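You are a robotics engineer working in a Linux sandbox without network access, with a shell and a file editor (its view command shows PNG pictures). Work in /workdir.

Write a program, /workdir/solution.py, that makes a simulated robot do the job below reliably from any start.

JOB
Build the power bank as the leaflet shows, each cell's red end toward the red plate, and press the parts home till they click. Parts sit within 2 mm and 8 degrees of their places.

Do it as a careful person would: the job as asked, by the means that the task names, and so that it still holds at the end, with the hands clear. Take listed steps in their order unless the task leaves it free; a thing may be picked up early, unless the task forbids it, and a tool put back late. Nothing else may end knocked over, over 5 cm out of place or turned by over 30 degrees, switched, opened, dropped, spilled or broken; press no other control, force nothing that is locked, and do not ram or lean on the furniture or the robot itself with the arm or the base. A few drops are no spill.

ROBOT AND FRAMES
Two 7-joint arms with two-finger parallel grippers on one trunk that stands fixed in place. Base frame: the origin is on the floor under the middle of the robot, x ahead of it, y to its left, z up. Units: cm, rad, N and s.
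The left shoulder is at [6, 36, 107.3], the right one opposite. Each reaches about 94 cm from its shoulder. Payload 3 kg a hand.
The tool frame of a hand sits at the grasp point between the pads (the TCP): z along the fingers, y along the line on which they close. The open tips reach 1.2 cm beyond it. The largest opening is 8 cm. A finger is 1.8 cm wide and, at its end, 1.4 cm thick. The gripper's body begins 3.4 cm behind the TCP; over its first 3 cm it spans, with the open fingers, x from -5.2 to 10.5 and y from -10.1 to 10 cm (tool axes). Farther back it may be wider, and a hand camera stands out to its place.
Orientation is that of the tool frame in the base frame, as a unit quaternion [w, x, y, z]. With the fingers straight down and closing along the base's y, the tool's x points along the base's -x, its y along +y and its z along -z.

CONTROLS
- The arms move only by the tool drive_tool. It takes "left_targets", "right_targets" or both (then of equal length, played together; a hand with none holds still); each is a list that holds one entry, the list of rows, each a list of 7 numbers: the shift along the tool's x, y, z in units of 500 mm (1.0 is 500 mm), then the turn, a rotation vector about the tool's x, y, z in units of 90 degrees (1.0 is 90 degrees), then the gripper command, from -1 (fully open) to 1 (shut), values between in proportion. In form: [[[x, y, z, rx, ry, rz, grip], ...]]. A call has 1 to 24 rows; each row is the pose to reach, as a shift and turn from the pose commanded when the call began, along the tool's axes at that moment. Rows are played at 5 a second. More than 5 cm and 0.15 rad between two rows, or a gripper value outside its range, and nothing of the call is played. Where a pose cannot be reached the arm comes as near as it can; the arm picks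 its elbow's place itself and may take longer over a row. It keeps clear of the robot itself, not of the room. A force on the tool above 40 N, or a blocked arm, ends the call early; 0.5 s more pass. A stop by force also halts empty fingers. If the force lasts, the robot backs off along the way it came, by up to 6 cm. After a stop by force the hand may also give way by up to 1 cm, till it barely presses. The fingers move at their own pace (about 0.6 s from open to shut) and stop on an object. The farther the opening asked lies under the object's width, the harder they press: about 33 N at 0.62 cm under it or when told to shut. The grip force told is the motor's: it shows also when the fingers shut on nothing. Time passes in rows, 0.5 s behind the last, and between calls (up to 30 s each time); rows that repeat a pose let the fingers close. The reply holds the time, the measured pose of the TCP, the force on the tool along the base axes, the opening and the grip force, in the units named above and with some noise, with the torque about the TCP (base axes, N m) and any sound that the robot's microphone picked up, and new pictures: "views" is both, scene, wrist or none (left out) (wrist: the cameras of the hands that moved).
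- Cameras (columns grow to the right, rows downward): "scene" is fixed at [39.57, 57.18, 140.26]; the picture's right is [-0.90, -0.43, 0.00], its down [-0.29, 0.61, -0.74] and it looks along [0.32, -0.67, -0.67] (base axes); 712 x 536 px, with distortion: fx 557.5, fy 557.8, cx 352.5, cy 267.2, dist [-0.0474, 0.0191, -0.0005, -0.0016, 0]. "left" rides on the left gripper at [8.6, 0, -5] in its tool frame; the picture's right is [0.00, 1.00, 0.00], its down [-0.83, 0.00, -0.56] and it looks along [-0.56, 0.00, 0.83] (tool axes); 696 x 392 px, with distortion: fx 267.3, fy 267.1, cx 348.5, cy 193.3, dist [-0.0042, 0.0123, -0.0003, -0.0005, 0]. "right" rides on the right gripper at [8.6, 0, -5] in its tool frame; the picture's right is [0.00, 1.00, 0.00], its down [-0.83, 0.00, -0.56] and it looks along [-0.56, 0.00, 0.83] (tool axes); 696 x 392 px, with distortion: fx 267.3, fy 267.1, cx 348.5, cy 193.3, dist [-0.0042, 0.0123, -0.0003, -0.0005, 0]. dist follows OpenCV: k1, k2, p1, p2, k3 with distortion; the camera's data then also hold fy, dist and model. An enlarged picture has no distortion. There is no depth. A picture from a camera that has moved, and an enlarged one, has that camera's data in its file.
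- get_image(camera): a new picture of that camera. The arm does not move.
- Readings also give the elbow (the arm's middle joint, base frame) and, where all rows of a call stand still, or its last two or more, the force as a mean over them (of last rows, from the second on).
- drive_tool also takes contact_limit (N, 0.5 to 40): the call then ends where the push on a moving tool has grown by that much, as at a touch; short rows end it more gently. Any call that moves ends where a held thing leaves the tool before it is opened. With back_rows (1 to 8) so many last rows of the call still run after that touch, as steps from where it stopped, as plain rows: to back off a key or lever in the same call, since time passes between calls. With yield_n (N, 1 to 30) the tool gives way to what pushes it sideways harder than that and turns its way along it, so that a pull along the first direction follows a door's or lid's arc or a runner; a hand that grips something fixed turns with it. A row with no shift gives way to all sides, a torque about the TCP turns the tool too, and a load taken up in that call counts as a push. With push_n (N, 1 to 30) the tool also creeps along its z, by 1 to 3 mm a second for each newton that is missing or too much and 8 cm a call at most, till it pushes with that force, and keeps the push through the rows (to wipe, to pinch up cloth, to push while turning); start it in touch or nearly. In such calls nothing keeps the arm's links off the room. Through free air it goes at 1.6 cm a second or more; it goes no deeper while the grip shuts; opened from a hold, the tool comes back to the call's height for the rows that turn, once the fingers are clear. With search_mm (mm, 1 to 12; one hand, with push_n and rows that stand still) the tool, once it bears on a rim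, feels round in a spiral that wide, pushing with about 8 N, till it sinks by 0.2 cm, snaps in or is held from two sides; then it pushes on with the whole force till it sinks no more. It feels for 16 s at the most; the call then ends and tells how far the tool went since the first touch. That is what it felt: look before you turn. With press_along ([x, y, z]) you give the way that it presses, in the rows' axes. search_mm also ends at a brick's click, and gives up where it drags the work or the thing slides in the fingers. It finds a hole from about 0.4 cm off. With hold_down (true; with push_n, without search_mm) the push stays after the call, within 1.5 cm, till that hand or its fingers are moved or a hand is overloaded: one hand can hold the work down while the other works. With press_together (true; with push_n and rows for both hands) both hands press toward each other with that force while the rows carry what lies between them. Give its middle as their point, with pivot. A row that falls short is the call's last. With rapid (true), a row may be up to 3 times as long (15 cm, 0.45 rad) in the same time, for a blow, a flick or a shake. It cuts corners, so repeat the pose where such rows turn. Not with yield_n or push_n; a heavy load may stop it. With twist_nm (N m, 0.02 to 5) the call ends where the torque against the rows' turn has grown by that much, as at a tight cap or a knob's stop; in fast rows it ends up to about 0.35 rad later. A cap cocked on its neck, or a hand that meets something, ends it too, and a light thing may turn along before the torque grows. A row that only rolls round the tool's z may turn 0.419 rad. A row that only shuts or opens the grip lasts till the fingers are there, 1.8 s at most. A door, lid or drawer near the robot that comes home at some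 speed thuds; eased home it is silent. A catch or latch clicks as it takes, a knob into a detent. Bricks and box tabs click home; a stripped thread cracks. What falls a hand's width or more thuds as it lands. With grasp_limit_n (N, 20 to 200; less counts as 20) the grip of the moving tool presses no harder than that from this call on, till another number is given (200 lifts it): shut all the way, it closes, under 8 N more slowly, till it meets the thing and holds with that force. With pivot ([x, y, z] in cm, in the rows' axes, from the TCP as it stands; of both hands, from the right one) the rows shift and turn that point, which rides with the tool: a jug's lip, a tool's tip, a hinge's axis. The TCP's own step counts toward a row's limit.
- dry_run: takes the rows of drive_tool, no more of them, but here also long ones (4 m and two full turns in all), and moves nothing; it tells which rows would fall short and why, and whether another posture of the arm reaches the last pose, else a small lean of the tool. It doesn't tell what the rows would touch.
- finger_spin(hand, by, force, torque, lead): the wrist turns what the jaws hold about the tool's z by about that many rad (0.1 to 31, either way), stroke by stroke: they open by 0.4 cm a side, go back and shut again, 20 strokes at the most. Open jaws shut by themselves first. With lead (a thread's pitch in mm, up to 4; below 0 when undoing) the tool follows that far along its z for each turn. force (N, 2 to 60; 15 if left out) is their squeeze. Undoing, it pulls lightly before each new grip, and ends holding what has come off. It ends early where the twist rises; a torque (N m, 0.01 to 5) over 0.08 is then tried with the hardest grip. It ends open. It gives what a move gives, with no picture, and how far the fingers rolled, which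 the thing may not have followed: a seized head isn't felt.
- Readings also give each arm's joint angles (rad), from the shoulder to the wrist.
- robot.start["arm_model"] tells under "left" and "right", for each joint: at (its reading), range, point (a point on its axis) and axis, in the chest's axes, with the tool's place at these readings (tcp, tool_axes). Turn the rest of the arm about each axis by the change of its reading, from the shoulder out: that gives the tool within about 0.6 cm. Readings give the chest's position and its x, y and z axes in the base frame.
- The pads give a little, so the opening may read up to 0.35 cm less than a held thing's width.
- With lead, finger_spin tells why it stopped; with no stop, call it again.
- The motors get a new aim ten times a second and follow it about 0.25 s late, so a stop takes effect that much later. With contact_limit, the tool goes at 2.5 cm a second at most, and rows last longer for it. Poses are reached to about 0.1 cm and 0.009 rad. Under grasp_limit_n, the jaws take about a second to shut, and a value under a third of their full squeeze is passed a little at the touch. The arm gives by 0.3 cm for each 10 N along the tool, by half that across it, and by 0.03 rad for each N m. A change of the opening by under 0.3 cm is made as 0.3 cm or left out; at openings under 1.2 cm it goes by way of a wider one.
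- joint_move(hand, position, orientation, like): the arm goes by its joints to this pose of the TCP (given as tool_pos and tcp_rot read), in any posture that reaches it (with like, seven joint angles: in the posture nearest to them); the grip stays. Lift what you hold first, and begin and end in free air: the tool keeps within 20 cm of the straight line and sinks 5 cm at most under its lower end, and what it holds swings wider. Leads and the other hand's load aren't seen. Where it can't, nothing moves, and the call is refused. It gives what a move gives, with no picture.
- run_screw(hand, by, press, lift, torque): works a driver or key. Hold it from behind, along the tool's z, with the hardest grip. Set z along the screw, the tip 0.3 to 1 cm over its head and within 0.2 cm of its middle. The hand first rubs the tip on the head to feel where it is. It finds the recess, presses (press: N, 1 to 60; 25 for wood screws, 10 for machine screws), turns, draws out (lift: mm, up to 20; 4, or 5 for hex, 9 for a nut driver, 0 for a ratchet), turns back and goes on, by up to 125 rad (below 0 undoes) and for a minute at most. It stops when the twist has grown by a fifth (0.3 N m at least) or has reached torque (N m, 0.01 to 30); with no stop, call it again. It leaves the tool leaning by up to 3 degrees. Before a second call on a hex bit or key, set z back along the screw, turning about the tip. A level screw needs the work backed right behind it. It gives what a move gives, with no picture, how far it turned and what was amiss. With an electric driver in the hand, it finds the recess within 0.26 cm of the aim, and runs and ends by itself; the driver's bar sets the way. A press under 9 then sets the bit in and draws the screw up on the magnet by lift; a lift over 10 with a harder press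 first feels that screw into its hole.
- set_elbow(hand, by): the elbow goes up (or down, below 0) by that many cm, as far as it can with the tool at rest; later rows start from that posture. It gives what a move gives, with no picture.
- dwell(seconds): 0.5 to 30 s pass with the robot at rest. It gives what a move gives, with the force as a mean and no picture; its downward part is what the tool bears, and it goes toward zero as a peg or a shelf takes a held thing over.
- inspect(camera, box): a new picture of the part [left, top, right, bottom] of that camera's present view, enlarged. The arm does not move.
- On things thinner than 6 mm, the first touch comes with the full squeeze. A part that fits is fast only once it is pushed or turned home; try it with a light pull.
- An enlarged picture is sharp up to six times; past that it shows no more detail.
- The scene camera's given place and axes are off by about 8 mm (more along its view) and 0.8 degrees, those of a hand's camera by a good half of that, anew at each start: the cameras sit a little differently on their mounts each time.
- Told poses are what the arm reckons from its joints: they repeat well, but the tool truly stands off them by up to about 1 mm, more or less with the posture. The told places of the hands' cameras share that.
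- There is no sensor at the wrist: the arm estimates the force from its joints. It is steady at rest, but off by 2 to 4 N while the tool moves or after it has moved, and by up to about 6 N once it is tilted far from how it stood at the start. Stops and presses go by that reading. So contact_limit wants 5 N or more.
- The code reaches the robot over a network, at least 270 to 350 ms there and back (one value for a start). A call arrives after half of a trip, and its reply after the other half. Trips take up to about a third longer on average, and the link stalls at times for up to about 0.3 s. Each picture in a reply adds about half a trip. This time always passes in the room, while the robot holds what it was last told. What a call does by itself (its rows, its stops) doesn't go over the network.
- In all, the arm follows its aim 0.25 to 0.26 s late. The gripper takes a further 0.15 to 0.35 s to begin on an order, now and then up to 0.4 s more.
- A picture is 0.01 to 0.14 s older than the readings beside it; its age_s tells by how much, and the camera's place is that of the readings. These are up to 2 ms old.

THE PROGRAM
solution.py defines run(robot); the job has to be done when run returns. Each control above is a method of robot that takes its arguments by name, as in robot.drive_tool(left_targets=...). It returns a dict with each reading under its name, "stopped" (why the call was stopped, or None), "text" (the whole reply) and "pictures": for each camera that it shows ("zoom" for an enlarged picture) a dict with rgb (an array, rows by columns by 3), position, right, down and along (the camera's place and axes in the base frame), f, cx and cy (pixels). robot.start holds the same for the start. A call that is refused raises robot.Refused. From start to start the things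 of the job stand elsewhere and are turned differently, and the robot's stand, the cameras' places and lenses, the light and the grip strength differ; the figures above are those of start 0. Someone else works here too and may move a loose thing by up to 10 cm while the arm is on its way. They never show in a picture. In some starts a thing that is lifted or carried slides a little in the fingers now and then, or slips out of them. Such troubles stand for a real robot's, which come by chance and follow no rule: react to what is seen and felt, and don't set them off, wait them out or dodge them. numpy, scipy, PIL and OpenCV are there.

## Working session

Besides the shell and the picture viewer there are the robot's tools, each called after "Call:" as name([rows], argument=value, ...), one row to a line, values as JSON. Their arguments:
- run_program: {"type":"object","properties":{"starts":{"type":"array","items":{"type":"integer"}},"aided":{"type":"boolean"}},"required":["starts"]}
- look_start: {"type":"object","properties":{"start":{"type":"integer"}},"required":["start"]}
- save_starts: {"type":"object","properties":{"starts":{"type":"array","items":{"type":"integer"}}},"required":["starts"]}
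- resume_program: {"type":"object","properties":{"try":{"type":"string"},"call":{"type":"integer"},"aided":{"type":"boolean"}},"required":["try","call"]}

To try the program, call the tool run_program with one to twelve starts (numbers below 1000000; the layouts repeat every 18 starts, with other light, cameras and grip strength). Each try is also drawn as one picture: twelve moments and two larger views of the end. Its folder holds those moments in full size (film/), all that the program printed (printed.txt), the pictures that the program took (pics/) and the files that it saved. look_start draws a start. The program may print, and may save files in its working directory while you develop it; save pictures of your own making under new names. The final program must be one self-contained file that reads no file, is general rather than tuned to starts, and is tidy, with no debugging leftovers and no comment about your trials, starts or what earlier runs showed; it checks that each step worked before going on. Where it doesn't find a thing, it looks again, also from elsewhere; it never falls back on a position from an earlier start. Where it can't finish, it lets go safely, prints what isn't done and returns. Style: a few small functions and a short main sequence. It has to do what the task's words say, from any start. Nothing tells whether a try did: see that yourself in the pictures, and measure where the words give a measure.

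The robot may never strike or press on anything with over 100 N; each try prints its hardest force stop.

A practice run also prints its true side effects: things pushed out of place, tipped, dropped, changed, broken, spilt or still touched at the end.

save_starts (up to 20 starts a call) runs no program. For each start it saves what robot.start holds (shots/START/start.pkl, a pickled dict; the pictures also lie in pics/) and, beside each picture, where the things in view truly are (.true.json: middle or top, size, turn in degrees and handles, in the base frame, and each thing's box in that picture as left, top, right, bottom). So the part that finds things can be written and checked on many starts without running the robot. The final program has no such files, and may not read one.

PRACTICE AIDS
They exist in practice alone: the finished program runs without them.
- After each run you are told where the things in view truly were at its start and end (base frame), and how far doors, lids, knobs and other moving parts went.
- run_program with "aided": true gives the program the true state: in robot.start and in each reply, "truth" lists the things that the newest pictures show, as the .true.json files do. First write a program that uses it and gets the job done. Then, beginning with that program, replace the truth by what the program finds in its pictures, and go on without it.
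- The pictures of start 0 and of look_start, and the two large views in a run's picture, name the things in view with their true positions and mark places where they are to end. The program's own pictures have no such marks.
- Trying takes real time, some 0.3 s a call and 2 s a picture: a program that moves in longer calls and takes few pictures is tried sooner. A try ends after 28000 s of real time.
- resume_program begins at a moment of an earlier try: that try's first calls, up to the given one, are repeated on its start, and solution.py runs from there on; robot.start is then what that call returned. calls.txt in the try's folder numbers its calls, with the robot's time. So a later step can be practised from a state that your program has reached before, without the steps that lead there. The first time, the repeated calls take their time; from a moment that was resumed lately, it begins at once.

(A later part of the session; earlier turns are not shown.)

```bash
cd /workdir; cat src/a_geometry.py src/d_arm.py
```

```text
"""Builds the power bank of the leaflet with two arms and their hand cameras. Lengths in cm, angles in rad."""
import contextlib
import copy
import itertools
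from dataclasses import dataclass
from functools import cached_property

import cv2
import numpy as np
from scipy import ndimage
from scipy.spatial.transform import Rotation

PI = np.pi
X, Y, Z = np.eye(3)


# ---------------------------------------------------------------- poses (4 x 4 matrices)

def shift(x=0.0, y=0.0, z=0.0):
    pose = np.eye(4)
    pose[:3, 3] = x, y, z
    return pose


def turn(rotvec):
    pose = np.eye(4)
    pose[:3, :3] = cv2.Rodrigues(np.asarray(rotvec, float))[0]
    return pose


def inverse(pose):
    return np.linalg.inv(pose)


def apply(pose, points):
    return np.asarray(points, float) @ pose[:3, :3].T + pose[:3, 3]


def rotvec(pose):
    return Rotation.from_matrix(pose[:3, :3]).as_rotvec()


def nudged(pose, change):
    """The pose shifted by change[:3] and turned about its own origin by change[3:], both in the outer frame."""
    result = turn(change[3:6]) @ pose
    result[:3, 3] = pose[:3, 3] + change[:3]
    return result


def distance(pose, other, lever):
    """How far two poses are apart; a turn counts as the arc at that lever."""
    return np.hypot(np.linalg.norm((pose - other)[:3, 3]), lever * np.linalg.norm(rotvec(inverse(pose) @ other)))


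def wrapped(angle):
    return (angle + PI) % (2 * PI) - PI


def heading(vector):
    return np.arctan2(vector[1], vector[0])


def unit(vectors):
    return vectors / (np.linalg.norm(vectors, axis=-1, keepdims=True) + 1e-12)


# ---------------------------------------------------------------- shapes

EDGE, WHITE, DARK, RED, ORANGE, YELLOW, GREEN, TEAL, BLUE, NAVY, PURPLE, BLACK = range(12)


@dataclass
class Shape:
    """Samples of edges and coloured faces to match in pictures, and the convex solids that can hide them.

    A sample holds: point on the axis of its rounding, tangent, the two face normals, radius, its solid, its colour.
    A solid is a list of planes (normal, offset). A negative radius marks the inner corner of a recess.
    """
    samples: np.ndarray
    solids: list

    def __add__(self, other):
        samples = other.samples.copy()
        samples[samples[:, 13] >= 0, 13] += len(self.solids)
        return Shape(np.vstack([self.samples, samples]), self.solids + other.solids)

    def moved(self, pose):
        samples, back = self.samples.copy(), inverse(pose)
        samples[:, :12] = (samples[:, :12].reshape(-1, 3) @ pose[:3, :3].T).reshape(-1, 12)
        samples[:, :3] += pose[:3, 3]
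        return Shape(samples, [planes @ back for planes in self.solids])

    def only(self, keep):
        return Shape(self.samples[keep], self.solids)

    def unpainted(self, where):
        """Without the samples of colour for whose points and normals that function holds."""
        return self.only((self.samples[:, 14] == EDGE) | ~where(self.samples[:, :3].T, self.samples[:, 6:9].T))

    def see_through(self):
        samples = self.samples.copy()
        samples[:, 13] = -1
        return Shape(samples, [])

    def painted(self, colour, most=np.inf):
        """An even choice of the samples of that colour."""
        rows = np.flatnonzero(self.samples[:, 14] == colour)
        return self.only(rows[np.arange(len(rows)) * 0.618034 % 1 * len(rows) < most])

    def thinned(self, edges, spots):
        """At most so many samples of edges, and so many of each colour."""
        chosen = [self.painted(colour, spots if colour else edges).samples for colour in [EDGE] + self.colours()]
        return Shape(np.vstack(chosen), self.solids)

    def colours(self):
        return sorted(set(self.samples[:, 14].astype(int)) - {EDGE})

    def cloud(self):
        """Points on the surface, for telling how near a gripper comes."""
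        centre, first, second, radius = (self.samples[:, k:m] for k, m in ((0, 3), (6, 9), (9, 12), (12, 13)))
        return centre + radius * unit(first + second)

    def hides(self, points, eye, owner=-1):
        """Which points lie behind a solid other than their own."""
        if not self.solids or not len(points):
            return np.zeros(len(points), bool)
        planes, firsts = np.vstack(self.solids), np.cumsum([0] + [len(each) for each in self.solids[:-1]])
        rate = ((eye - points) @ planes[:, :3].T + 1e-12).astype(np.float32)
        crossing = -(points @ planes[:, :3].T + planes[:, 3] + 0.004).astype(np.float32) / rate
        enter = np.maximum.reduceat(crossing * (rate < 0), firsts, 1).clip(0)
        leave = np.minimum.reduceat(np.where(rate > 0, crossing, 1), firsts, 1).clip(max=1)
        return ((enter < leave) & (np.reshape(owner, (-1, 1)) != np.arange(len(firsts)))).any(1)

    def seen_from(self, eye):
        """Points, tangents and colours of the visible samples, and which of them lie on an outline."""
        centre, tangent, first, second = (self.samples[:, k:k + 3] for k in (0, 3, 6, 9))
        radius, owner, colour = self.samples[:, 12:].T
        sight = unit(eye - centre)
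        a, b = (first * sight).sum(1), (second * sight).sum(1)
        outline = (a * b < 0) & (radius >= 0)
        facing = (a * b > 0) & (a + b > 0.45) & (radius < 0.09)
        outward = unit(np.where(outline[:, None], abs(b)[:, None] * first + abs(a)[:, None] * second, first + second))
        points = centre + abs(radius)[:, None] * outward
        keep = np.flatnonzero(outline | facing)
        keep = keep[~self.hides(points[keep], eye, owner[keep])]
        return points[keep], tangent[keep], colour[keep], outline[keep]


def join(shapes):
    return sum(shapes, Shape(np.zeros((0, 15)), []))


def sample_rows(centre, tangent, first, second, radius=0.0, solid=-1, colour=EDGE):
    return np.hstack([*np.broadcast_arrays(centre, tangent, first, second), np.tile([radius, solid, colour], (len(centre), 1))])


def spread(length, step=0.12):
    """Evenly spaced offsets from the middle of a length."""
    count = int(np.ceil(length / step - 0.1))
    return (np.arange(count) + 0.5 - count / 2) * length / max(count, 1)


def contour(length, width, corner, step=0.12):
    """Points and outward normals round a rectangle with rounded corners."""
    inner = np.array([length / 2 - corner, width / 2 - corner, 0])
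    points, normals = [], []
    for side, along in ((X, Y), (Y, -X), (-X, -Y), (-Y, X)):
        for offset in spread(2 * abs(inner @ along), step):
            points.append(inner * side + corner * side + offset * along)
            normals.append(side)
        for offset in spread(corner * PI / 2 if corner > 0.09 else 0, step):
            normals.append(np.cos(PI / 4 + offset / corner) * side + np.sin(PI / 4 + offset / corner) * along)
            points.append(inner * (side + along) + corner * normals[-1])
    return np.array(points), np.array(normals)


def mark(length, width, level, x=0.0, y=0.0, corner=0.0):
    """An outline on a level face."""
    points, normals = contour(length, width, corner)
    return Shape(sample_rows(points + [x, y, level], np.cross(Z, normals), Z, Z), [])


def paint(colour, length, width, level, x=0.0, y=0.0, facing=Z):
    """A patch of colour on a level face."""
    points = np.array([[x + u, y + v, level] for u in spread(length, 0.45) for v in spread(width, 0.45)])
    return Shape(sample_rows(points, X, facing, facing, colour=colour), [])


def recess(length, width, low, high, x=0.0, y=0.0, corner=0.0):
    """The rim of a hollow and the foot of its walls."""
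    points, normals = contour(length, width, corner)
    foot = Shape(sample_rows(points + [x, y, low], np.cross(Z, normals), -normals, Z, -1e-6), [])
    return mark(length, width, high, x, y, corner) + foot


def solid(length, width, low, high, x=0.0, y=0.0, corner=0.0):
    """An upright prism that only hides what is behind it."""
    inner = np.array([length / 2 - corner, width / 2 - corner, 0])
    sides = [np.cos(a) * X + np.sin(a) * Y for a in np.linspace(0, 2 * PI, 16 if corner > 0.2 else 4, endpoint=False)]
    planes = [[*side, -abs(side) @ inner - corner] for side in sides] + [[*Z, -high], [*-Z, low]]
    return Shape(np.zeros((0, 15)), [np.array(planes)]).moved(shift(x, y))


def block(colour, length, width, low, high, x=0.0, y=0.0, corner=0.0, bevel=0.02, foot=0.0):
    """An upright prism with rounded corners and rims; foot is a larger rounding of its lower rim."""
    corner = max(corner, bevel)
    points, normals = contour(length, width, corner)
    rows = [sample_rows(points - radius * (normals + cap) + level * Z, np.cross(Z, normals), normals, cap, radius, 0)
            for level, cap, radius in ((high, Z, bevel), (low, -Z, max(foot, bevel)))]
    inner, middle = np.array([length / 2 - corner, width / 2 - corner, 0]), (low + high) / 2
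    heights = middle + spread(high - low - 2 * bevel)
    rows += [sample_rows(inner * (a + b) + heights[:, None] * Z, Z, a, b, corner, 0) for a in (X, -X) for b in (Y, -Y)]
    points, normals = contour(length, width, corner, 0.45)
    rows += [sample_rows(points + (middle + up) * Z, Z, normals, normals, 0, 0, colour) for up in spread(high - low, 0.45)]
    caps = join(paint(colour, length - 0.6 * corner, width - 0.6 * corner, level, facing=cap) for level, cap in ((high, Z), (low, -Z)))
    return (Shape(np.vstack(rows), solid(length, width, low, high, corner=corner).solids) + caps).moved(shift(x, y))


# ---------------------------------------------------------------- arms

DOWN = turn(PI * Y)
MOUNT = shift(8.6, 0, -5.1) @ turn(-0.6 * Y) @ turn(PI / 2 * Z)
FRAME = np.array([696, 390])
EASY_POSTURE = [0, -0.3, 0, 2.4, 0, 1, 0]
FINEST = 75     # pixels to the cm beyond which enlarging is of no use
STIFFNESS = 20  # N for each cm that the tool is driven into a thing
SKID = 0.27     # for each such cm, how far it would slide away from the shoulder


class Trouble(Exception):
    """A step did not work as planned."""


class CaseMoved(Trouble):
    """The case is not where it was last seen."""


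class Arm:
    def __init__(self, robot, name, side):
        self.robot, self.name, self.side, self.reply = robot, name, side, robot.start
        self.shoulder = np.add(robot.start["chest position"], (6, 36 * side, 0))
        self.home = shift(*self.shoulder + (30, 12 * side, -1)) @ DOWN
        self.lens = Picture(robot.get_image(camera=name)["pictures"][name])
        self.correction, self.white = np.eye(4), 1.0
        self.opening, self.clicks, self.shunned = 8.0, 0, []

    def read(self, key):
        return np.array(self.reply[f"{self.name}_{key}"], float)

    def pose(self):
        pose = shift(*self.read("tool_pos"))
        pose[:3, :3] = Rotation.from_quat(np.roll(self.read("tcp_rot"), -1)).as_matrix()
        return pose

    def numbers(self, pose):
        """Position, lean from the vertical, and yaw within the wrist's range."""
        lean = unit(np.cross(-Z, pose[:3, 2])) * np.arccos(np.clip(-pose[2, 2], -1, 1))
        middle = heading(apply(pose, -20.7 * Z) - self.shoulder) - 0.785 * self.side
        return np.r_[pose[:3, 3], lean, middle + wrapped(heading((turn(-lean) @ pose @ DOWN)[:3, 0]) - middle)]

    def strain(self, poses):
        """How awkward each of these poses is for the arm; infinite beyond its reach."""
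        along = poses[..., :3, 2]
        flange = poses[..., :3, 3] - 20.7 * along - self.shoulder
        span = np.hypot((flange * along).sum(-1), np.linalg.norm(np.cross(flange, along), axis=-1) - 8.8)
        roll = abs(wrapped(heading(poses[..., :3, 1].T) - PI / 2 - heading(flange.T) + 0.785 * self.side))
        cost = np.maximum(abs(span - 48) - 14, 0) ** 2 / 20 + 0.2 * roll + 4 * np.maximum(roll - 2.1, 0)
        for failed in self.shunned:
            cost = cost + 6 * np.exp(-(((poses - failed) / [0.5, 0.5, 0.5, 4]) ** 2).sum((-2, -1)))
        return np.where((23 < span) & (span < 70.3) & (roll < 2.6), cost, np.inf)

    def line(self, start, goal, step=4.5):
        """Poses from start to goal, a row apart, slower toward both ends."""
        first, change = self.numbers(start), self.numbers(goal) - self.numbers(start)
        rows = max(np.linalg.norm(change[:3]) / step, (np.linalg.norm(change[3:6]) + abs(change[6])) / 0.145)
        shares = np.cumsum([0.5, *[1] * int(rows), 0.5, 0.15])
        return [shift(*at[:3]) @ turn(at[3:6]) @ turn(at[6] * Z) @ DOWN for at in first + np.outer(shares / shares[-1], change)]

    def play(self, poses, rest=2, **options):
        """Drives through the poses and rests for some rows; tells why it was stopped on the way, if it was."""
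        poses, grip = [self.pose()] + poses + poses[-1:] * rest, np.clip(1 - self.opening / 4, -1, 1)
        for first in range(0, len(poses) - 1, 20):
            steps = inverse(poses[first]) @ np.array(poses[first + 1:first + 21])
            rows = [np.r_[step[:3, 3] / 50, rotvec(step) / (PI / 2), grip].tolist() for step in steps]
            self.reply = self.robot.drive_tool(**{self.name + "_targets": [rows]}, **options)
            self.clicks += any(sound in str(self.reply.get("heard")) for sound in ("snap", "click"))
            if self.reply["stopped"]:
                break
        return self.reply["stopped"]

    def follow(self, poses, rest=2, **options):
        """Drives through free air and checks that the tool got there."""
        if self.play(poses, rest, **options):
            raise Trouble(f"the {self.name} arm was stopped: {self.reply['stopped']}")
        if distance(self.pose(), poses[-1], 8) > 0.6:
            self.shunned.append(poses[-1])
            raise Trouble(f"the {self.name} arm fell short")

    def move(self, goal, step=4.5, rest=2):
        self.follow(self.line(self.pose(), goal, step), rest)

    def wound_up(self):
        """Whether the elbow has strayed so far that joints may come to their ends."""
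        return abs(self.read("joint angles")[[0, 2, 4]]).max() > 1.3

    def unwind(self):
        """Takes the easy posture again, with the tool where it is."""
        with contextlib.suppress(self.robot.Refused):
            self.reply = self.robot.joint_move(hand=self.name, position=self.read("tool_pos").tolist(),
                                               orientation=self.read("tcp_rot").tolist(), like=EASY_POSTURE)

    def settle(self, goal, tolerance=0.05):
        """Goes to a pose nearby and works off what error is left."""
        for _ in range(3):
            if distance(self.pose(), goal, 4) > tolerance:
                self.move(goal, 1.0)

    def feel(self, goal, step=0.2):
        """Goes slowly toward the goal till the tool touches something; gives how far above the goal it ends."""
        self.play(self.line(self.pose(), goal, step), contact_limit=6)
        return self.pose()[2, 3] - goal[2, 3]

    def wiggle(self, radius):
        """Rubs lightly round a small spiral, so that a part on the rim of its seat slips in."""
        spiral = [(radius * np.sin(angle / 4), angle) for angle in np.linspace(0, 4 * PI, 17)[1:]]
        self.play([shift(r * np.cos(angle), r * np.sin(angle), -0.15) @ self.pose() for r, angle in spiral] + [self.pose()])

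    def rise(self, height, step=1.5):
        self.play(self.line(self.pose(), shift(z=height) @ self.pose(), step), rest=0)

    def lower(self, goal, tolerance=0.2):
        """Lowers a part into a seat, with a wiggle if it catches on the rim; gives how far above the goal it ends."""
        for radius in (0.1, 0.17):
            if (height := self.feel(goal)) < tolerance:
                return height
            self.wiggle(radius)
        return self.feel(goal)

    def press(self, force):
        """Presses down on what the tool touches, up to that force or a click, and eases off again."""
        way = -Z - SKID * unit((self.pose()[:3, 3] - self.shoulder) * (1, 1, 0))
        depth, clicks = 0.0, self.clicks
        while self.clicks == clicks and depth < 2 and (missing := force - self.read("contact_force")[2]) > 2:
            step = min(0.8 * missing / STIFFNESS, 0.45)
            if self.play([shift(*way * step * k / 3) @ self.pose() for k in (1, 2, 3)]):
                return
            depth += step
        self.play([shift(*-way * depth * k / 3) @ self.pose() for k in (1, 2, 3)], rest=0)

    def grip(self, opening):
        self.opening = opening
        self.play([self.pose()], rest=4)
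        return self.read("finger_gap")

    def photo(self, points, least_zoom=1.0):
        """An enlarged picture of these points, joined from several where one would be too coarse."""
        local = apply(inverse(self.pose() @ MOUNT @ self.correction), points)
        pixels = np.clip(self.lens.pixels(local), 0, FRAME)
        middle, extent = (pixels.max(0) + pixels.min(0)) / 2, np.ptp(pixels, axis=0) + 20
        finest = FINEST * np.median(local[:, 2]) / self.lens.focal
        size = np.round(FRAME / np.clip(min(*FRAME / extent, finest), least_zoom, 6))
        tiles = []
        for offset in itertools.product(*map(spread, np.minimum(extent, FRAME), 0.94 * size)):
            corner = np.clip(np.round(middle + offset - size / 2), 0, FRAME - size)
            tiles.append(self.robot.inspect(camera=self.name, box=[int(v) for v in (*corner, *corner + size)])["pictures"]["zoom"])
        picture = Picture(mosaic(tiles), self.correction, self.white)
        return picture.behind(finger_shape(self.read("finger_gap")), self.pose())


def looking_at(point, away, yaw, slant):
    """The tool's pose at which its camera looks at the point from that far away, slanted that much from the vertical."""
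    camera = shift(*point) @ turn(yaw * Z) @ turn((PI - slant) * Y) @ turn(PI / 2 * Z) @ shift(z=-away)
    return camera @ inverse(MOUNT)
```

```bash
cd /workdir; cat src/h_work.py src/f_plan.py
```

```text
# ---------------------------------------------------------------- handling

def convincing(thing):
    """Whether a match in close pictures can be trusted; the glossy window often does not show its colour."""
    return thing.score > (0.25 if thing.kind is WINDOW else 0.45)


def examine(bench, thing):
    """Takes a close look at a candidate and corrects its pose; strikes it off if it is not there."""
    bench.tried.append(copy.copy(thing))
    pictures, kind = bench.look(thing), thing.kind
    foot, as_seen = thing.place * (1, 1, 0) + bench.level * Z, shift(*-thing.place) @ thing.pose
    best = identify(pictures, kind, thing.place, 1.0, [as_seen], bench.assembly())
    for height in dict.fromkeys((STANDS.get(kind, 0), 0.4, 0, 1.1, 2, 2.6)):
        for views in (pictures, pictures[::-1]):
            best = max(best, identify(views, kind, foot + height * Z, 2.0, known=bench.assembly()))
        if best.score > 0.65:
            break
    thing.pose, thing.score = right_way_round(pictures, best) if kind is METER else best.pose, best.score
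    if not convincing(thing) or all(shows_through(each, thing, bench.assembly_shape(), bench.case.pose) for each in pictures):
        bench.candidates[kind].remove(thing)
    return thing in bench.candidates[kind]


def next_thing(bench, kind, seat):
    """The part to take next: one of that kind, unless another lies in it or in the case."""
    for _ in range(3):
        things = [thing for thing in bench.loose() if thing.kind is kind]
        things = sorted(things, key=lambda thing: min(distance(thing.pose, bench.case.pose @ seat, 0), 6))[:1]
        things = [other for under in [bench.case] + things for other in bench.loose()
                  if other.kind is not kind and other.kind.radius < under.kind.radius and under.spans(other.place)] + things
        if things and examine(bench, things[0]):
            return things[0]
    raise Trouble(f"no {kind.name} was found")


def pick(bench, move):
    arm, thing = move.arm, move.thing
    arm.opening = min(move.width + 2.5, 8)
    bench.travel(arm, shift(z=2.5) @ thing.pose @ move.grasp)
    picture = arm.photo(around(thing.cloud, 1))
    for other in bench.assembly() + bench.loose():
        picture = picture if other is thing else picture.behind(other.kind.shape, other.pose)
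    if picture.shows(thing.cloud[::5]).mean() > 0.5:
        pose = locate(picture, thing.kind.shape, thing.pose, KNOWN)
        if rate(picture, thing.kind.shape, pose) < 0.3:
            arm.shunned.append(arm.pose())
            raise Trouble(f"the {thing.kind.name} is not where it was")
        thing.pose = pose
    arm.opening = move.width + PLAY
    tool = thing.pose @ move.grasp
    arm.move(shift(z=1.8) @ tool, rest=3)
    if arm.feel(tool, 0.3) > 0.2 + 0.1 * thing.flat:
        arm.shunned.append(tool)
        raise Trouble(f"something is in the way of the {thing.kind.name}")
    if thing.flat and thing.place[2] < bench.level + 0.85:
        arm.feel(shift(z=-0.6) @ tool, 0.1)  # a flat thing is taken with the fingertips on the table
    else:
        arm.settle(tool, 0.09)
    move.grasp = inverse(thing.pose) @ arm.pose()
    arm.grip(0)
    check_hold(move)
    arm.rise(2, 0.6)


def check_hold(move):
    if abs(move.arm.read("finger_gap") - move.width + 0.1) > 0.3:
        raise Trouble(f"the {move.thing.kind.name} is not in the hand")


def sight_held(move):
    """Measures anew how the part sits in the hand; gives a picture in which it counts as a cover."""
    arm, kind = move.arm, move.thing.kind
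    check_hold(move)
    held = Thing(kind, arm.pose() @ inverse(move.grasp))
    picture = arm.photo(np.vstack([around(held.cloud, 0.5), around(apply(move.goal, kind.cloud), 2)]))
    starts = [shift(z=-slide) @ held.pose for slide in np.arange(0, 0.75 * kind.size[2] - 0.15, 0.13)]
    starts += [arm.pose() @ slip @ inverse(move.grasp) for k in (-2, -1, 1, 2) for slip in (turn(0.1 * k * Y), shift(0.18 * k))]
    options = [match([picture], kind, start, IN_HAND, 0.2) for start in starts]
    if max(options).score < 0.2:
        options.append(identify([picture], kind, held.place, 1.0, [shift(*-held.place) @ held.pose]))
    held = max(options, key=lambda each: each.score * (1 - np.linalg.norm((each.place - held.place)[:2]) / 2 + 0.1 * (each is options[0])))
    if edge_support(picture, kind.shape, held.pose) < 0.4:
        raise Trouble(f"the {kind.name} has slipped")
    move.grasp = inverse(held.pose) @ arm.pose()
    return picture.behind(kind.shape, held.pose)


def insert(bench, move):
    """Lines the held part up over its seat by sight and lowers it in."""
    arm, seat = move.arm, inverse(bench.case.pose) @ move.goal
    goal = Thing(move.thing.kind, move.goal)
    entry = max(point[2] for thing in bench.assembly() for point in thing.cloud[::3] if goal.spans(point, 0.2)) - goal.cloud[:, 2].min()
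    entry = max(entry, move.drop) + 0.25

    def tool_at(height, beside=0.0):
        return bench.case.pose @ shift(0, beside, height) @ seat @ move.grasp

    aside = 9 * (goal.kind is LID)  # the lid would hide the case from the camera
    for _ in range(5):
        try:
            bench.travel(arm, min((tool_at(entry + 2.5, k * aside) for k in SIGNS), key=lambda tool: bench.effort(arm, tool)))
            bench.case.pose = bench.case_in(sight_held(move))
            arm.move(tool_at(entry + 2.5), rest=0)
            arm.move(tool_at(entry), 1.0, rest=4)
            picture = sight_held(move)
            if aside or distance(bench.case_in(picture) @ seat, bench.case.pose @ seat, 2) < 0.3:
                arm.settle(tool_at(entry))
                if arm.lower(tool_at(move.drop), 0.2 if goal.kind.clicks else 0.09) < 0.3:
                    return arm.settle(tool_at(move.drop), 0.05 if move.drop > 0.15 else 1)
        except CaseMoved:
            bench.look_for_case(next(other for other in bench.arms if other is not arm))
    raise Trouble(f"the {goal.kind.name} does not go into its seat")


def release(move):
    move.arm.grip(move.width + PLAY)
    move.arm.rise(3)


def lay_down(bench, move, goal):
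    bench.travel(move.arm, shift(z=1.5) @ goal @ move.grasp, rest=2)
    move.arm.lower(goal @ move.grasp)
    move.thing.pose = goal


def clearing_move(bench, thing):
    """A move that lays the thing on a free spot, or else one of its neighbours."""
    for other in sorted(bench.loose(), key=lambda each: distance(each.pose, thing.pose, 0))[:3]:
        if other is thing or other.spans(thing.place, thing.kind.radius + 4) and examine(bench, other):
            if move := plan_move(bench.arms, other, set_downs(other.kind, bench.free_spots(other)), bench.obstacles(other), 0.3):
                return move
    raise Trouble(f"there is no room to take the {thing.kind.name}")


def bring(bench, thing, kind, seat):
    """Moves a part into the seat if it belongs there and one grasp can do that, else to a free spot; tells which."""
    direct = thing.kind is kind and plan_move(bench.arms, thing, seatings(kind, bench.case.pose @ seat), bench.obstacles(thing), kind.drop)
    move = direct or clearing_move(bench, thing)
    pick(bench, move)
    try:
        if direct:
            insert(bench, move)
            thing.pose = bench.case.pose @ seat
        else:
            lay_down(bench, move, shift(z=move.drop + 0.05) @ move.goal)
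            check_hold(move)
    except Trouble:
        if abs(move.arm.read("finger_gap") - move.width) < 0.4:
            lay_down(bench, move, move.thing.pose)
        raise
    finally:
        release(move)
    return bool(direct)


def misfit(thing, pose):
    return min(distance(thing.pose @ twin, pose, min(thing.kind.radius / 2, 2)) for twin in thing.kind.twins)


def offset_from(bench, kind, seat):
    """How far a part of that kind is from the seat, by two close pictures; infinite if they show none there."""
    pictures = []
    for picture in bench.look(Thing(kind, bench.case.pose @ seat)):
        if kind is LID:  # too little of the case shows under it
            bench.case.pose = bench.case_in(picture, with_next=True)
        else:
            bench.case.pose = bench.case_in(picture.behind(kind.shape, bench.case.pose @ seat))
        pictures.append(picture.behind(bench.assembly_shape(), bench.case.pose))
        pictures[-1].pose = inverse(bench.case.pose) @ picture.pose
    seen = max(match(pictures, kind, shift(z=z) @ seat, FREE, 0.2) for z in (0, -0.15, 0.15))
    return misfit(seen, seat) if convincing(seen) else np.inf


def press_home(bench, kind, seat):
    """Presses with the shut fingers on the part in the seat, if they meet it at about the right height."""
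    top = bench.case.pose @ seat @ shift(z=kind.size[2] / 2 + 1.2)
    ways = [(arm, top @ turn(quarter * PI / 2 * Z) @ DOWN, quarter % 2) for arm in bench.arms for quarter in range(4)]
    arm, tool, _ = min(ways, key=lambda way: bench.effort(*way[:2]) + 0.05 * distance(way[0].pose(), way[1], 8) + 0.5 * way[2])
    arm.opening = 0.0
    bench.travel(arm, shift(z=2) @ tool, rest=2)
    arm.settle(shift(z=2) @ tool, 0.1)
    arm.feel(shift(z=0.5) @ tool, 0.4)
    if abs(arm.feel(shift(z=-0.7) @ tool, 0.1) - 0.7) < 0.45:
        arm.press(33 if kind.clicks else 25)
    arm.rise(3)


def secure(bench, kind, seat):
    """Presses the part in the seat home, if it lies well; tells whether it then sits in its place."""
    if kind.clicks and not bench.clicked() and offset_from(bench, kind, shift(z=0.08) @ seat) > (0.3 if kind is LID else 0.2):
        return False
    press_home(bench, kind, seat)
    return bench.clicked() >= kind.clicks and offset_from(bench, kind, seat) < (0.4 if kind.clicks else 0.2)


def fit_part(bench, kind, seat):
    """Brings a part of that kind into the seat and secures it there."""
    for attempt in range(8):
        thing = next_thing(bench, kind, seat)
        lies_there = thing.kind is kind and misfit(thing, bench.case.pose @ seat) < 0.3 and (attempt % 3 < 2 or bench.clicked())
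        if (lies_there or bring(bench, thing, kind, seat)) and secure(bench, kind, seat):
            return bench.note_fitted(thing, seat)
    raise Trouble(f"the {kind.name} is not in its seat")


def persist(bench, step, *arguments):
    """Does a step; after a trouble it lifts the hands, looks over the table again and tries anew."""
    for attempt in range(8):
        try:
            if attempt and step is fit_part:
                bench.survey()
            return step(bench, *arguments)
        except (Trouble, bench.robot.Refused) as trouble:
            print(f"Trying again: {trouble}")
            for arm in bench.arms:
                arm.rise(max(bench.level + 8 - arm.pose()[2, 3], 0))
                arm.opening = 8.0
    raise Trouble("too many tries")


def run(robot):
    bench = Bench(robot)
    try:
        persist(bench, Bench.calibrate)
        persist(bench, Bench.survey)
        for kind, seat in ORDER:
            persist(bench, fit_part, kind, seat)
        print("The power bank is built.")
    except Trouble:
        print("Not done: " + ", ".join(f"{bench.missing(kind)} x {kind.name}" for kind in STEPS if bench.missing(kind)))
    for arm in bench.arms:
        with contextlib.suppress(Trouble, robot.Refused):
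            bench.park(arm)


# ---------------------------------------------------------------- planning a grasp

PLAY = 0.6  # how much wider than a part the fingers open
BODY = [(-2.0, 2.0, 0, 10.6, -6, -3.15, 0.3), (-3.6, 3.6, 0, 10.8, -12, -4.3, 1.2), (-7, 7, 0, 7, -26, -11, 0.3),
        (-5.55, 0, 0, 2.2, -8.7, -3.95, 0.3), (6.9, 9.4, 0, 2.2, -8.7, -4.45, 0.3), (0, 11.3, 0, 2.2, -9, -6.1, 1.0)]


@dataclass
class Move:
    """How an arm takes a thing (grasp: the tool's pose in the thing's frame) and how far above its goal it lets go."""
    cost: float
    arm: Arm
    thing: Thing
    grasp: np.ndarray
    width: float
    goal: np.ndarray
    drop: float


def hand_gaps(points, width):
    """How far points in the tool's frame are from the hand while it opens from that width."""
    x, y, z, side = points[..., 0], abs(points[..., 1]), points[..., 2], (width + PLAY) / 2
    fingers = [(-0.88, 0.88, width / 2, side + 1.44, -4, 1.2, 0.4), (-1, 1, width / 2, side + 2, -4, -0.6, 0),
               (-1.1, 1.1, width / 2, side + 2.6, -4, -1.4, 0)]
    gaps = np.inf
    for x0, x1, y0, y1, z0, z1, rounding in fingers + BODY:
        dx, dy, dz = (np.maximum(abs(v - (low + high) / 2) - (high - low) / 2 + inset, 0)
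                      for v, low, high, inset in ((x, x0, x1, rounding), (y, y0, y1, 0), (z, z0, z1, rounding)))
        gaps = np.minimum(gaps, np.maximum(np.sqrt(dx * dx + dz * dz) - rounding, 0) ** 2 + dy * dy)
    return np.sqrt(gaps)


def clearances(tool, offsets, width, obstacles):
    """The hand's gap to the obstacles (up to 0.3) when it is shifted by each of these offsets along its own axes."""
    points = apply(inverse(tool), obstacles).astype(np.float32)
    middle = (offsets.max(0) + offsets.min(0)) / 2
    points = points[hand_gaps(points - middle, width) < 0.3 + np.linalg.norm(offsets - middle, axis=1).max()]
    gaps = np.full(len(offsets), 0.3)
    for part in (points[::29], points[::5], points):
        free = gaps > 0.04
        gaps[free] = hand_gaps(part - offsets[free, None].astype(np.float32), width).min(1, initial=0.3)
    return gaps


def tightness(gaps):
    return np.where(gaps > 0.04, 0.3 / np.maximum(gaps, 0.04) - 1, np.inf)


def awkwardness(arm, tools):
    """The cost of working at each of these poses just above the table."""
    pitch, sideways, down = tools[..., 2, :3].T
    steep = (-0.62 < pitch) & (pitch < 0.76) & (abs(sideways) < 0.35) & (down < 0)
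    return np.where(steep, arm.strain(tools) + 3 * pitch ** 2 + 0.5 * abs(pitch) + 10 * abs(sideways), np.inf)


def approaches(kind):
    """Every way to point the tool at a pair of the kind's faces, as (faces, the tool's turn against them, its pose)."""
    found = {}
    for faces, twin, flip, lean in itertools.product(kind.faces, kind.twins, (0, PI), np.arange(48) * PI / 24):
        way = turn(PI / 2 * (Z, 0 * Z, X)[faces.axis]) @ DOWN @ turn(flip * Z) @ turn(lean * Y)
        pose = twin @ shift(*faces.middle) @ way
        found.setdefault((faces.size, *np.round(pose, 3).ravel()), (faces, way, pose))
    return list(found.values())


def holds(faces, way):
    """Offsets of the tool from the middle of the faces, and how poor the hold is at each."""
    ticks = [spread(length, 0.05) if axis != faces.axis else [0.0] for axis, length in enumerate(faces.size)]
    points = np.stack(np.meshgrid(*ticks), -1).reshape(-1, 3) @ way[:3, :3]
    top = points[abs(points[:, 0]) < 0.5, 2].min() - 0.025
    offsets = np.array([(x, 0, top + depth - 1.2) for x in (0, -0.3, 0.3, -0.7, 0.7, -1.2, 1.2, -1.9, 1.9)
                        for depth in (0.12, 0.18, 0.24, 0.3, 0.4, 0.5, 0.65, 0.8, 1.0, 1.2, 1.4)])
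    x, _, z = (points - offsets[:, None]).T
    touched = (np.hypot(np.maximum(abs(x) - 0.48, 0), np.maximum(z - 0.8, 0)) < 0.4) & (z > -0.5)
    count = touched.sum(0) + 1e-9
    lever = abs(points[:, 0] @ touched / count + faces.middle @ way[:3, 0])
    return offsets, np.where(count > 24, 400 / count + 2 * lever + abs(offsets[:, 0]), np.inf)


def plan_move(arms, thing, goals, obstacles, most_drop):
    """The cheapest move that brings the thing to one of the goals, given as (cost, pose), or None."""
    ways, goal_costs, goals = approaches(thing.kind), *map(np.array, zip(*goals))
    drops, options, picks, best = np.linspace(0, most_drop, 1 + round(most_drop / 0.1)), [], {}, None
    for arm in arms:
        costs = awkwardness(arm, thing.pose @ np.array([pose for _, _, pose in ways])) + 0.02 * distance(arm.pose(), thing.pose, 0)
        for number in np.flatnonzero(costs < np.inf):
            total = costs[number] + ways[number][0].cost + goal_costs + awkwardness(arm, goals @ ways[number][2])
            pitches = np.round(goals[:, 2] @ ways[number][2][:, 0], 1)
            for pitch in np.unique(pitches[total < np.inf]):
                easiest = [k for k in np.argsort(np.where(pitches == pitch, total, np.inf))[:4] if pitches[k] == pitch]
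                options += [(total[k], arm, number, goals[k]) for k in easiest if total[k] < np.inf]
    for cost, arm, number, goal in sorted(options, key=lambda option: option[0])[:1500]:
        faces, way, pose = ways[number]
        width, limit = faces.size[faces.axis], (best.cost - 0.2 if best else np.inf) - cost
        if limit < 0.4:
            break
        if number not in picks:
            offsets, poorness = holds(faces, way)
            own = thing.cloud[abs(apply(inverse(pose), thing.kind.cloud)[:, 1]) > width / 2 + 0.05]
            picks[number] = offsets, poorness + tightness(clearances(thing.pose @ pose, offsets, width, np.vstack([obstacles, own])))
        offsets, costs = (each[picks[number][1] < limit] for each in picks[number])
        if len(offsets):
            lifted = offsets[:, None] + drops[:, None] * (goal @ pose)[2, :3]
            gaps = clearances(goal @ pose, lifted.reshape(-1, 3), width, obstacles).reshape(len(offsets), -1)
            costs = costs[:, None] + 4 * drops + tightness(gaps)
            k, m = divmod(costs.argmin(), len(drops))
            if costs[k, m] < limit:
                best = Move(cost + costs[k, m], arm, thing, pose @ shift(*offsets[k]), width, goal, drops[m])
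    return best


def seatings(kind, pose):
    """Goals for putting a part into its seat; a plate may enter its slot with a little lean."""
    leans = [(0, 0)] + [(cost, k * steps * PI / 24) for k in SIGNS for cost, steps in ((8, 1), (18, 2)) if kind in (MINUS, PLUS)]
    return [(cost, pose @ twin @ shift(z=-0.6) @ turn(lean * Y) @ shift(z=0.6)) for twin in kind.twins for cost, lean in leans]


def set_downs(kind, spots):
    """Goals for laying a part on free spots: best upright, or so nearly that it tips upright, else top toward the robot."""
    leans = [(0, turn(0 * X))] + [(cost, turn(k * steps * PI / 24 * axis)) for axis in (X, Y, Z) for k in SIGNS
                                  for cost, steps in ((1, 2), (2.5, 3), (7, 4))]
    goals = []
    for rest, twin, (cost, lean) in itertools.product(kind.rests, kind.twins[:4], leans):
        pose = rest @ twin @ lean
        pose[2, 3] = abs(pose[2, :3]) @ kind.size / 2
        goals += [(cost + 20 * (1 - rest[2, 2]) + 3 * rest[0, 2], shift(*spot) @ pose) for spot in spots]
    return goals
```

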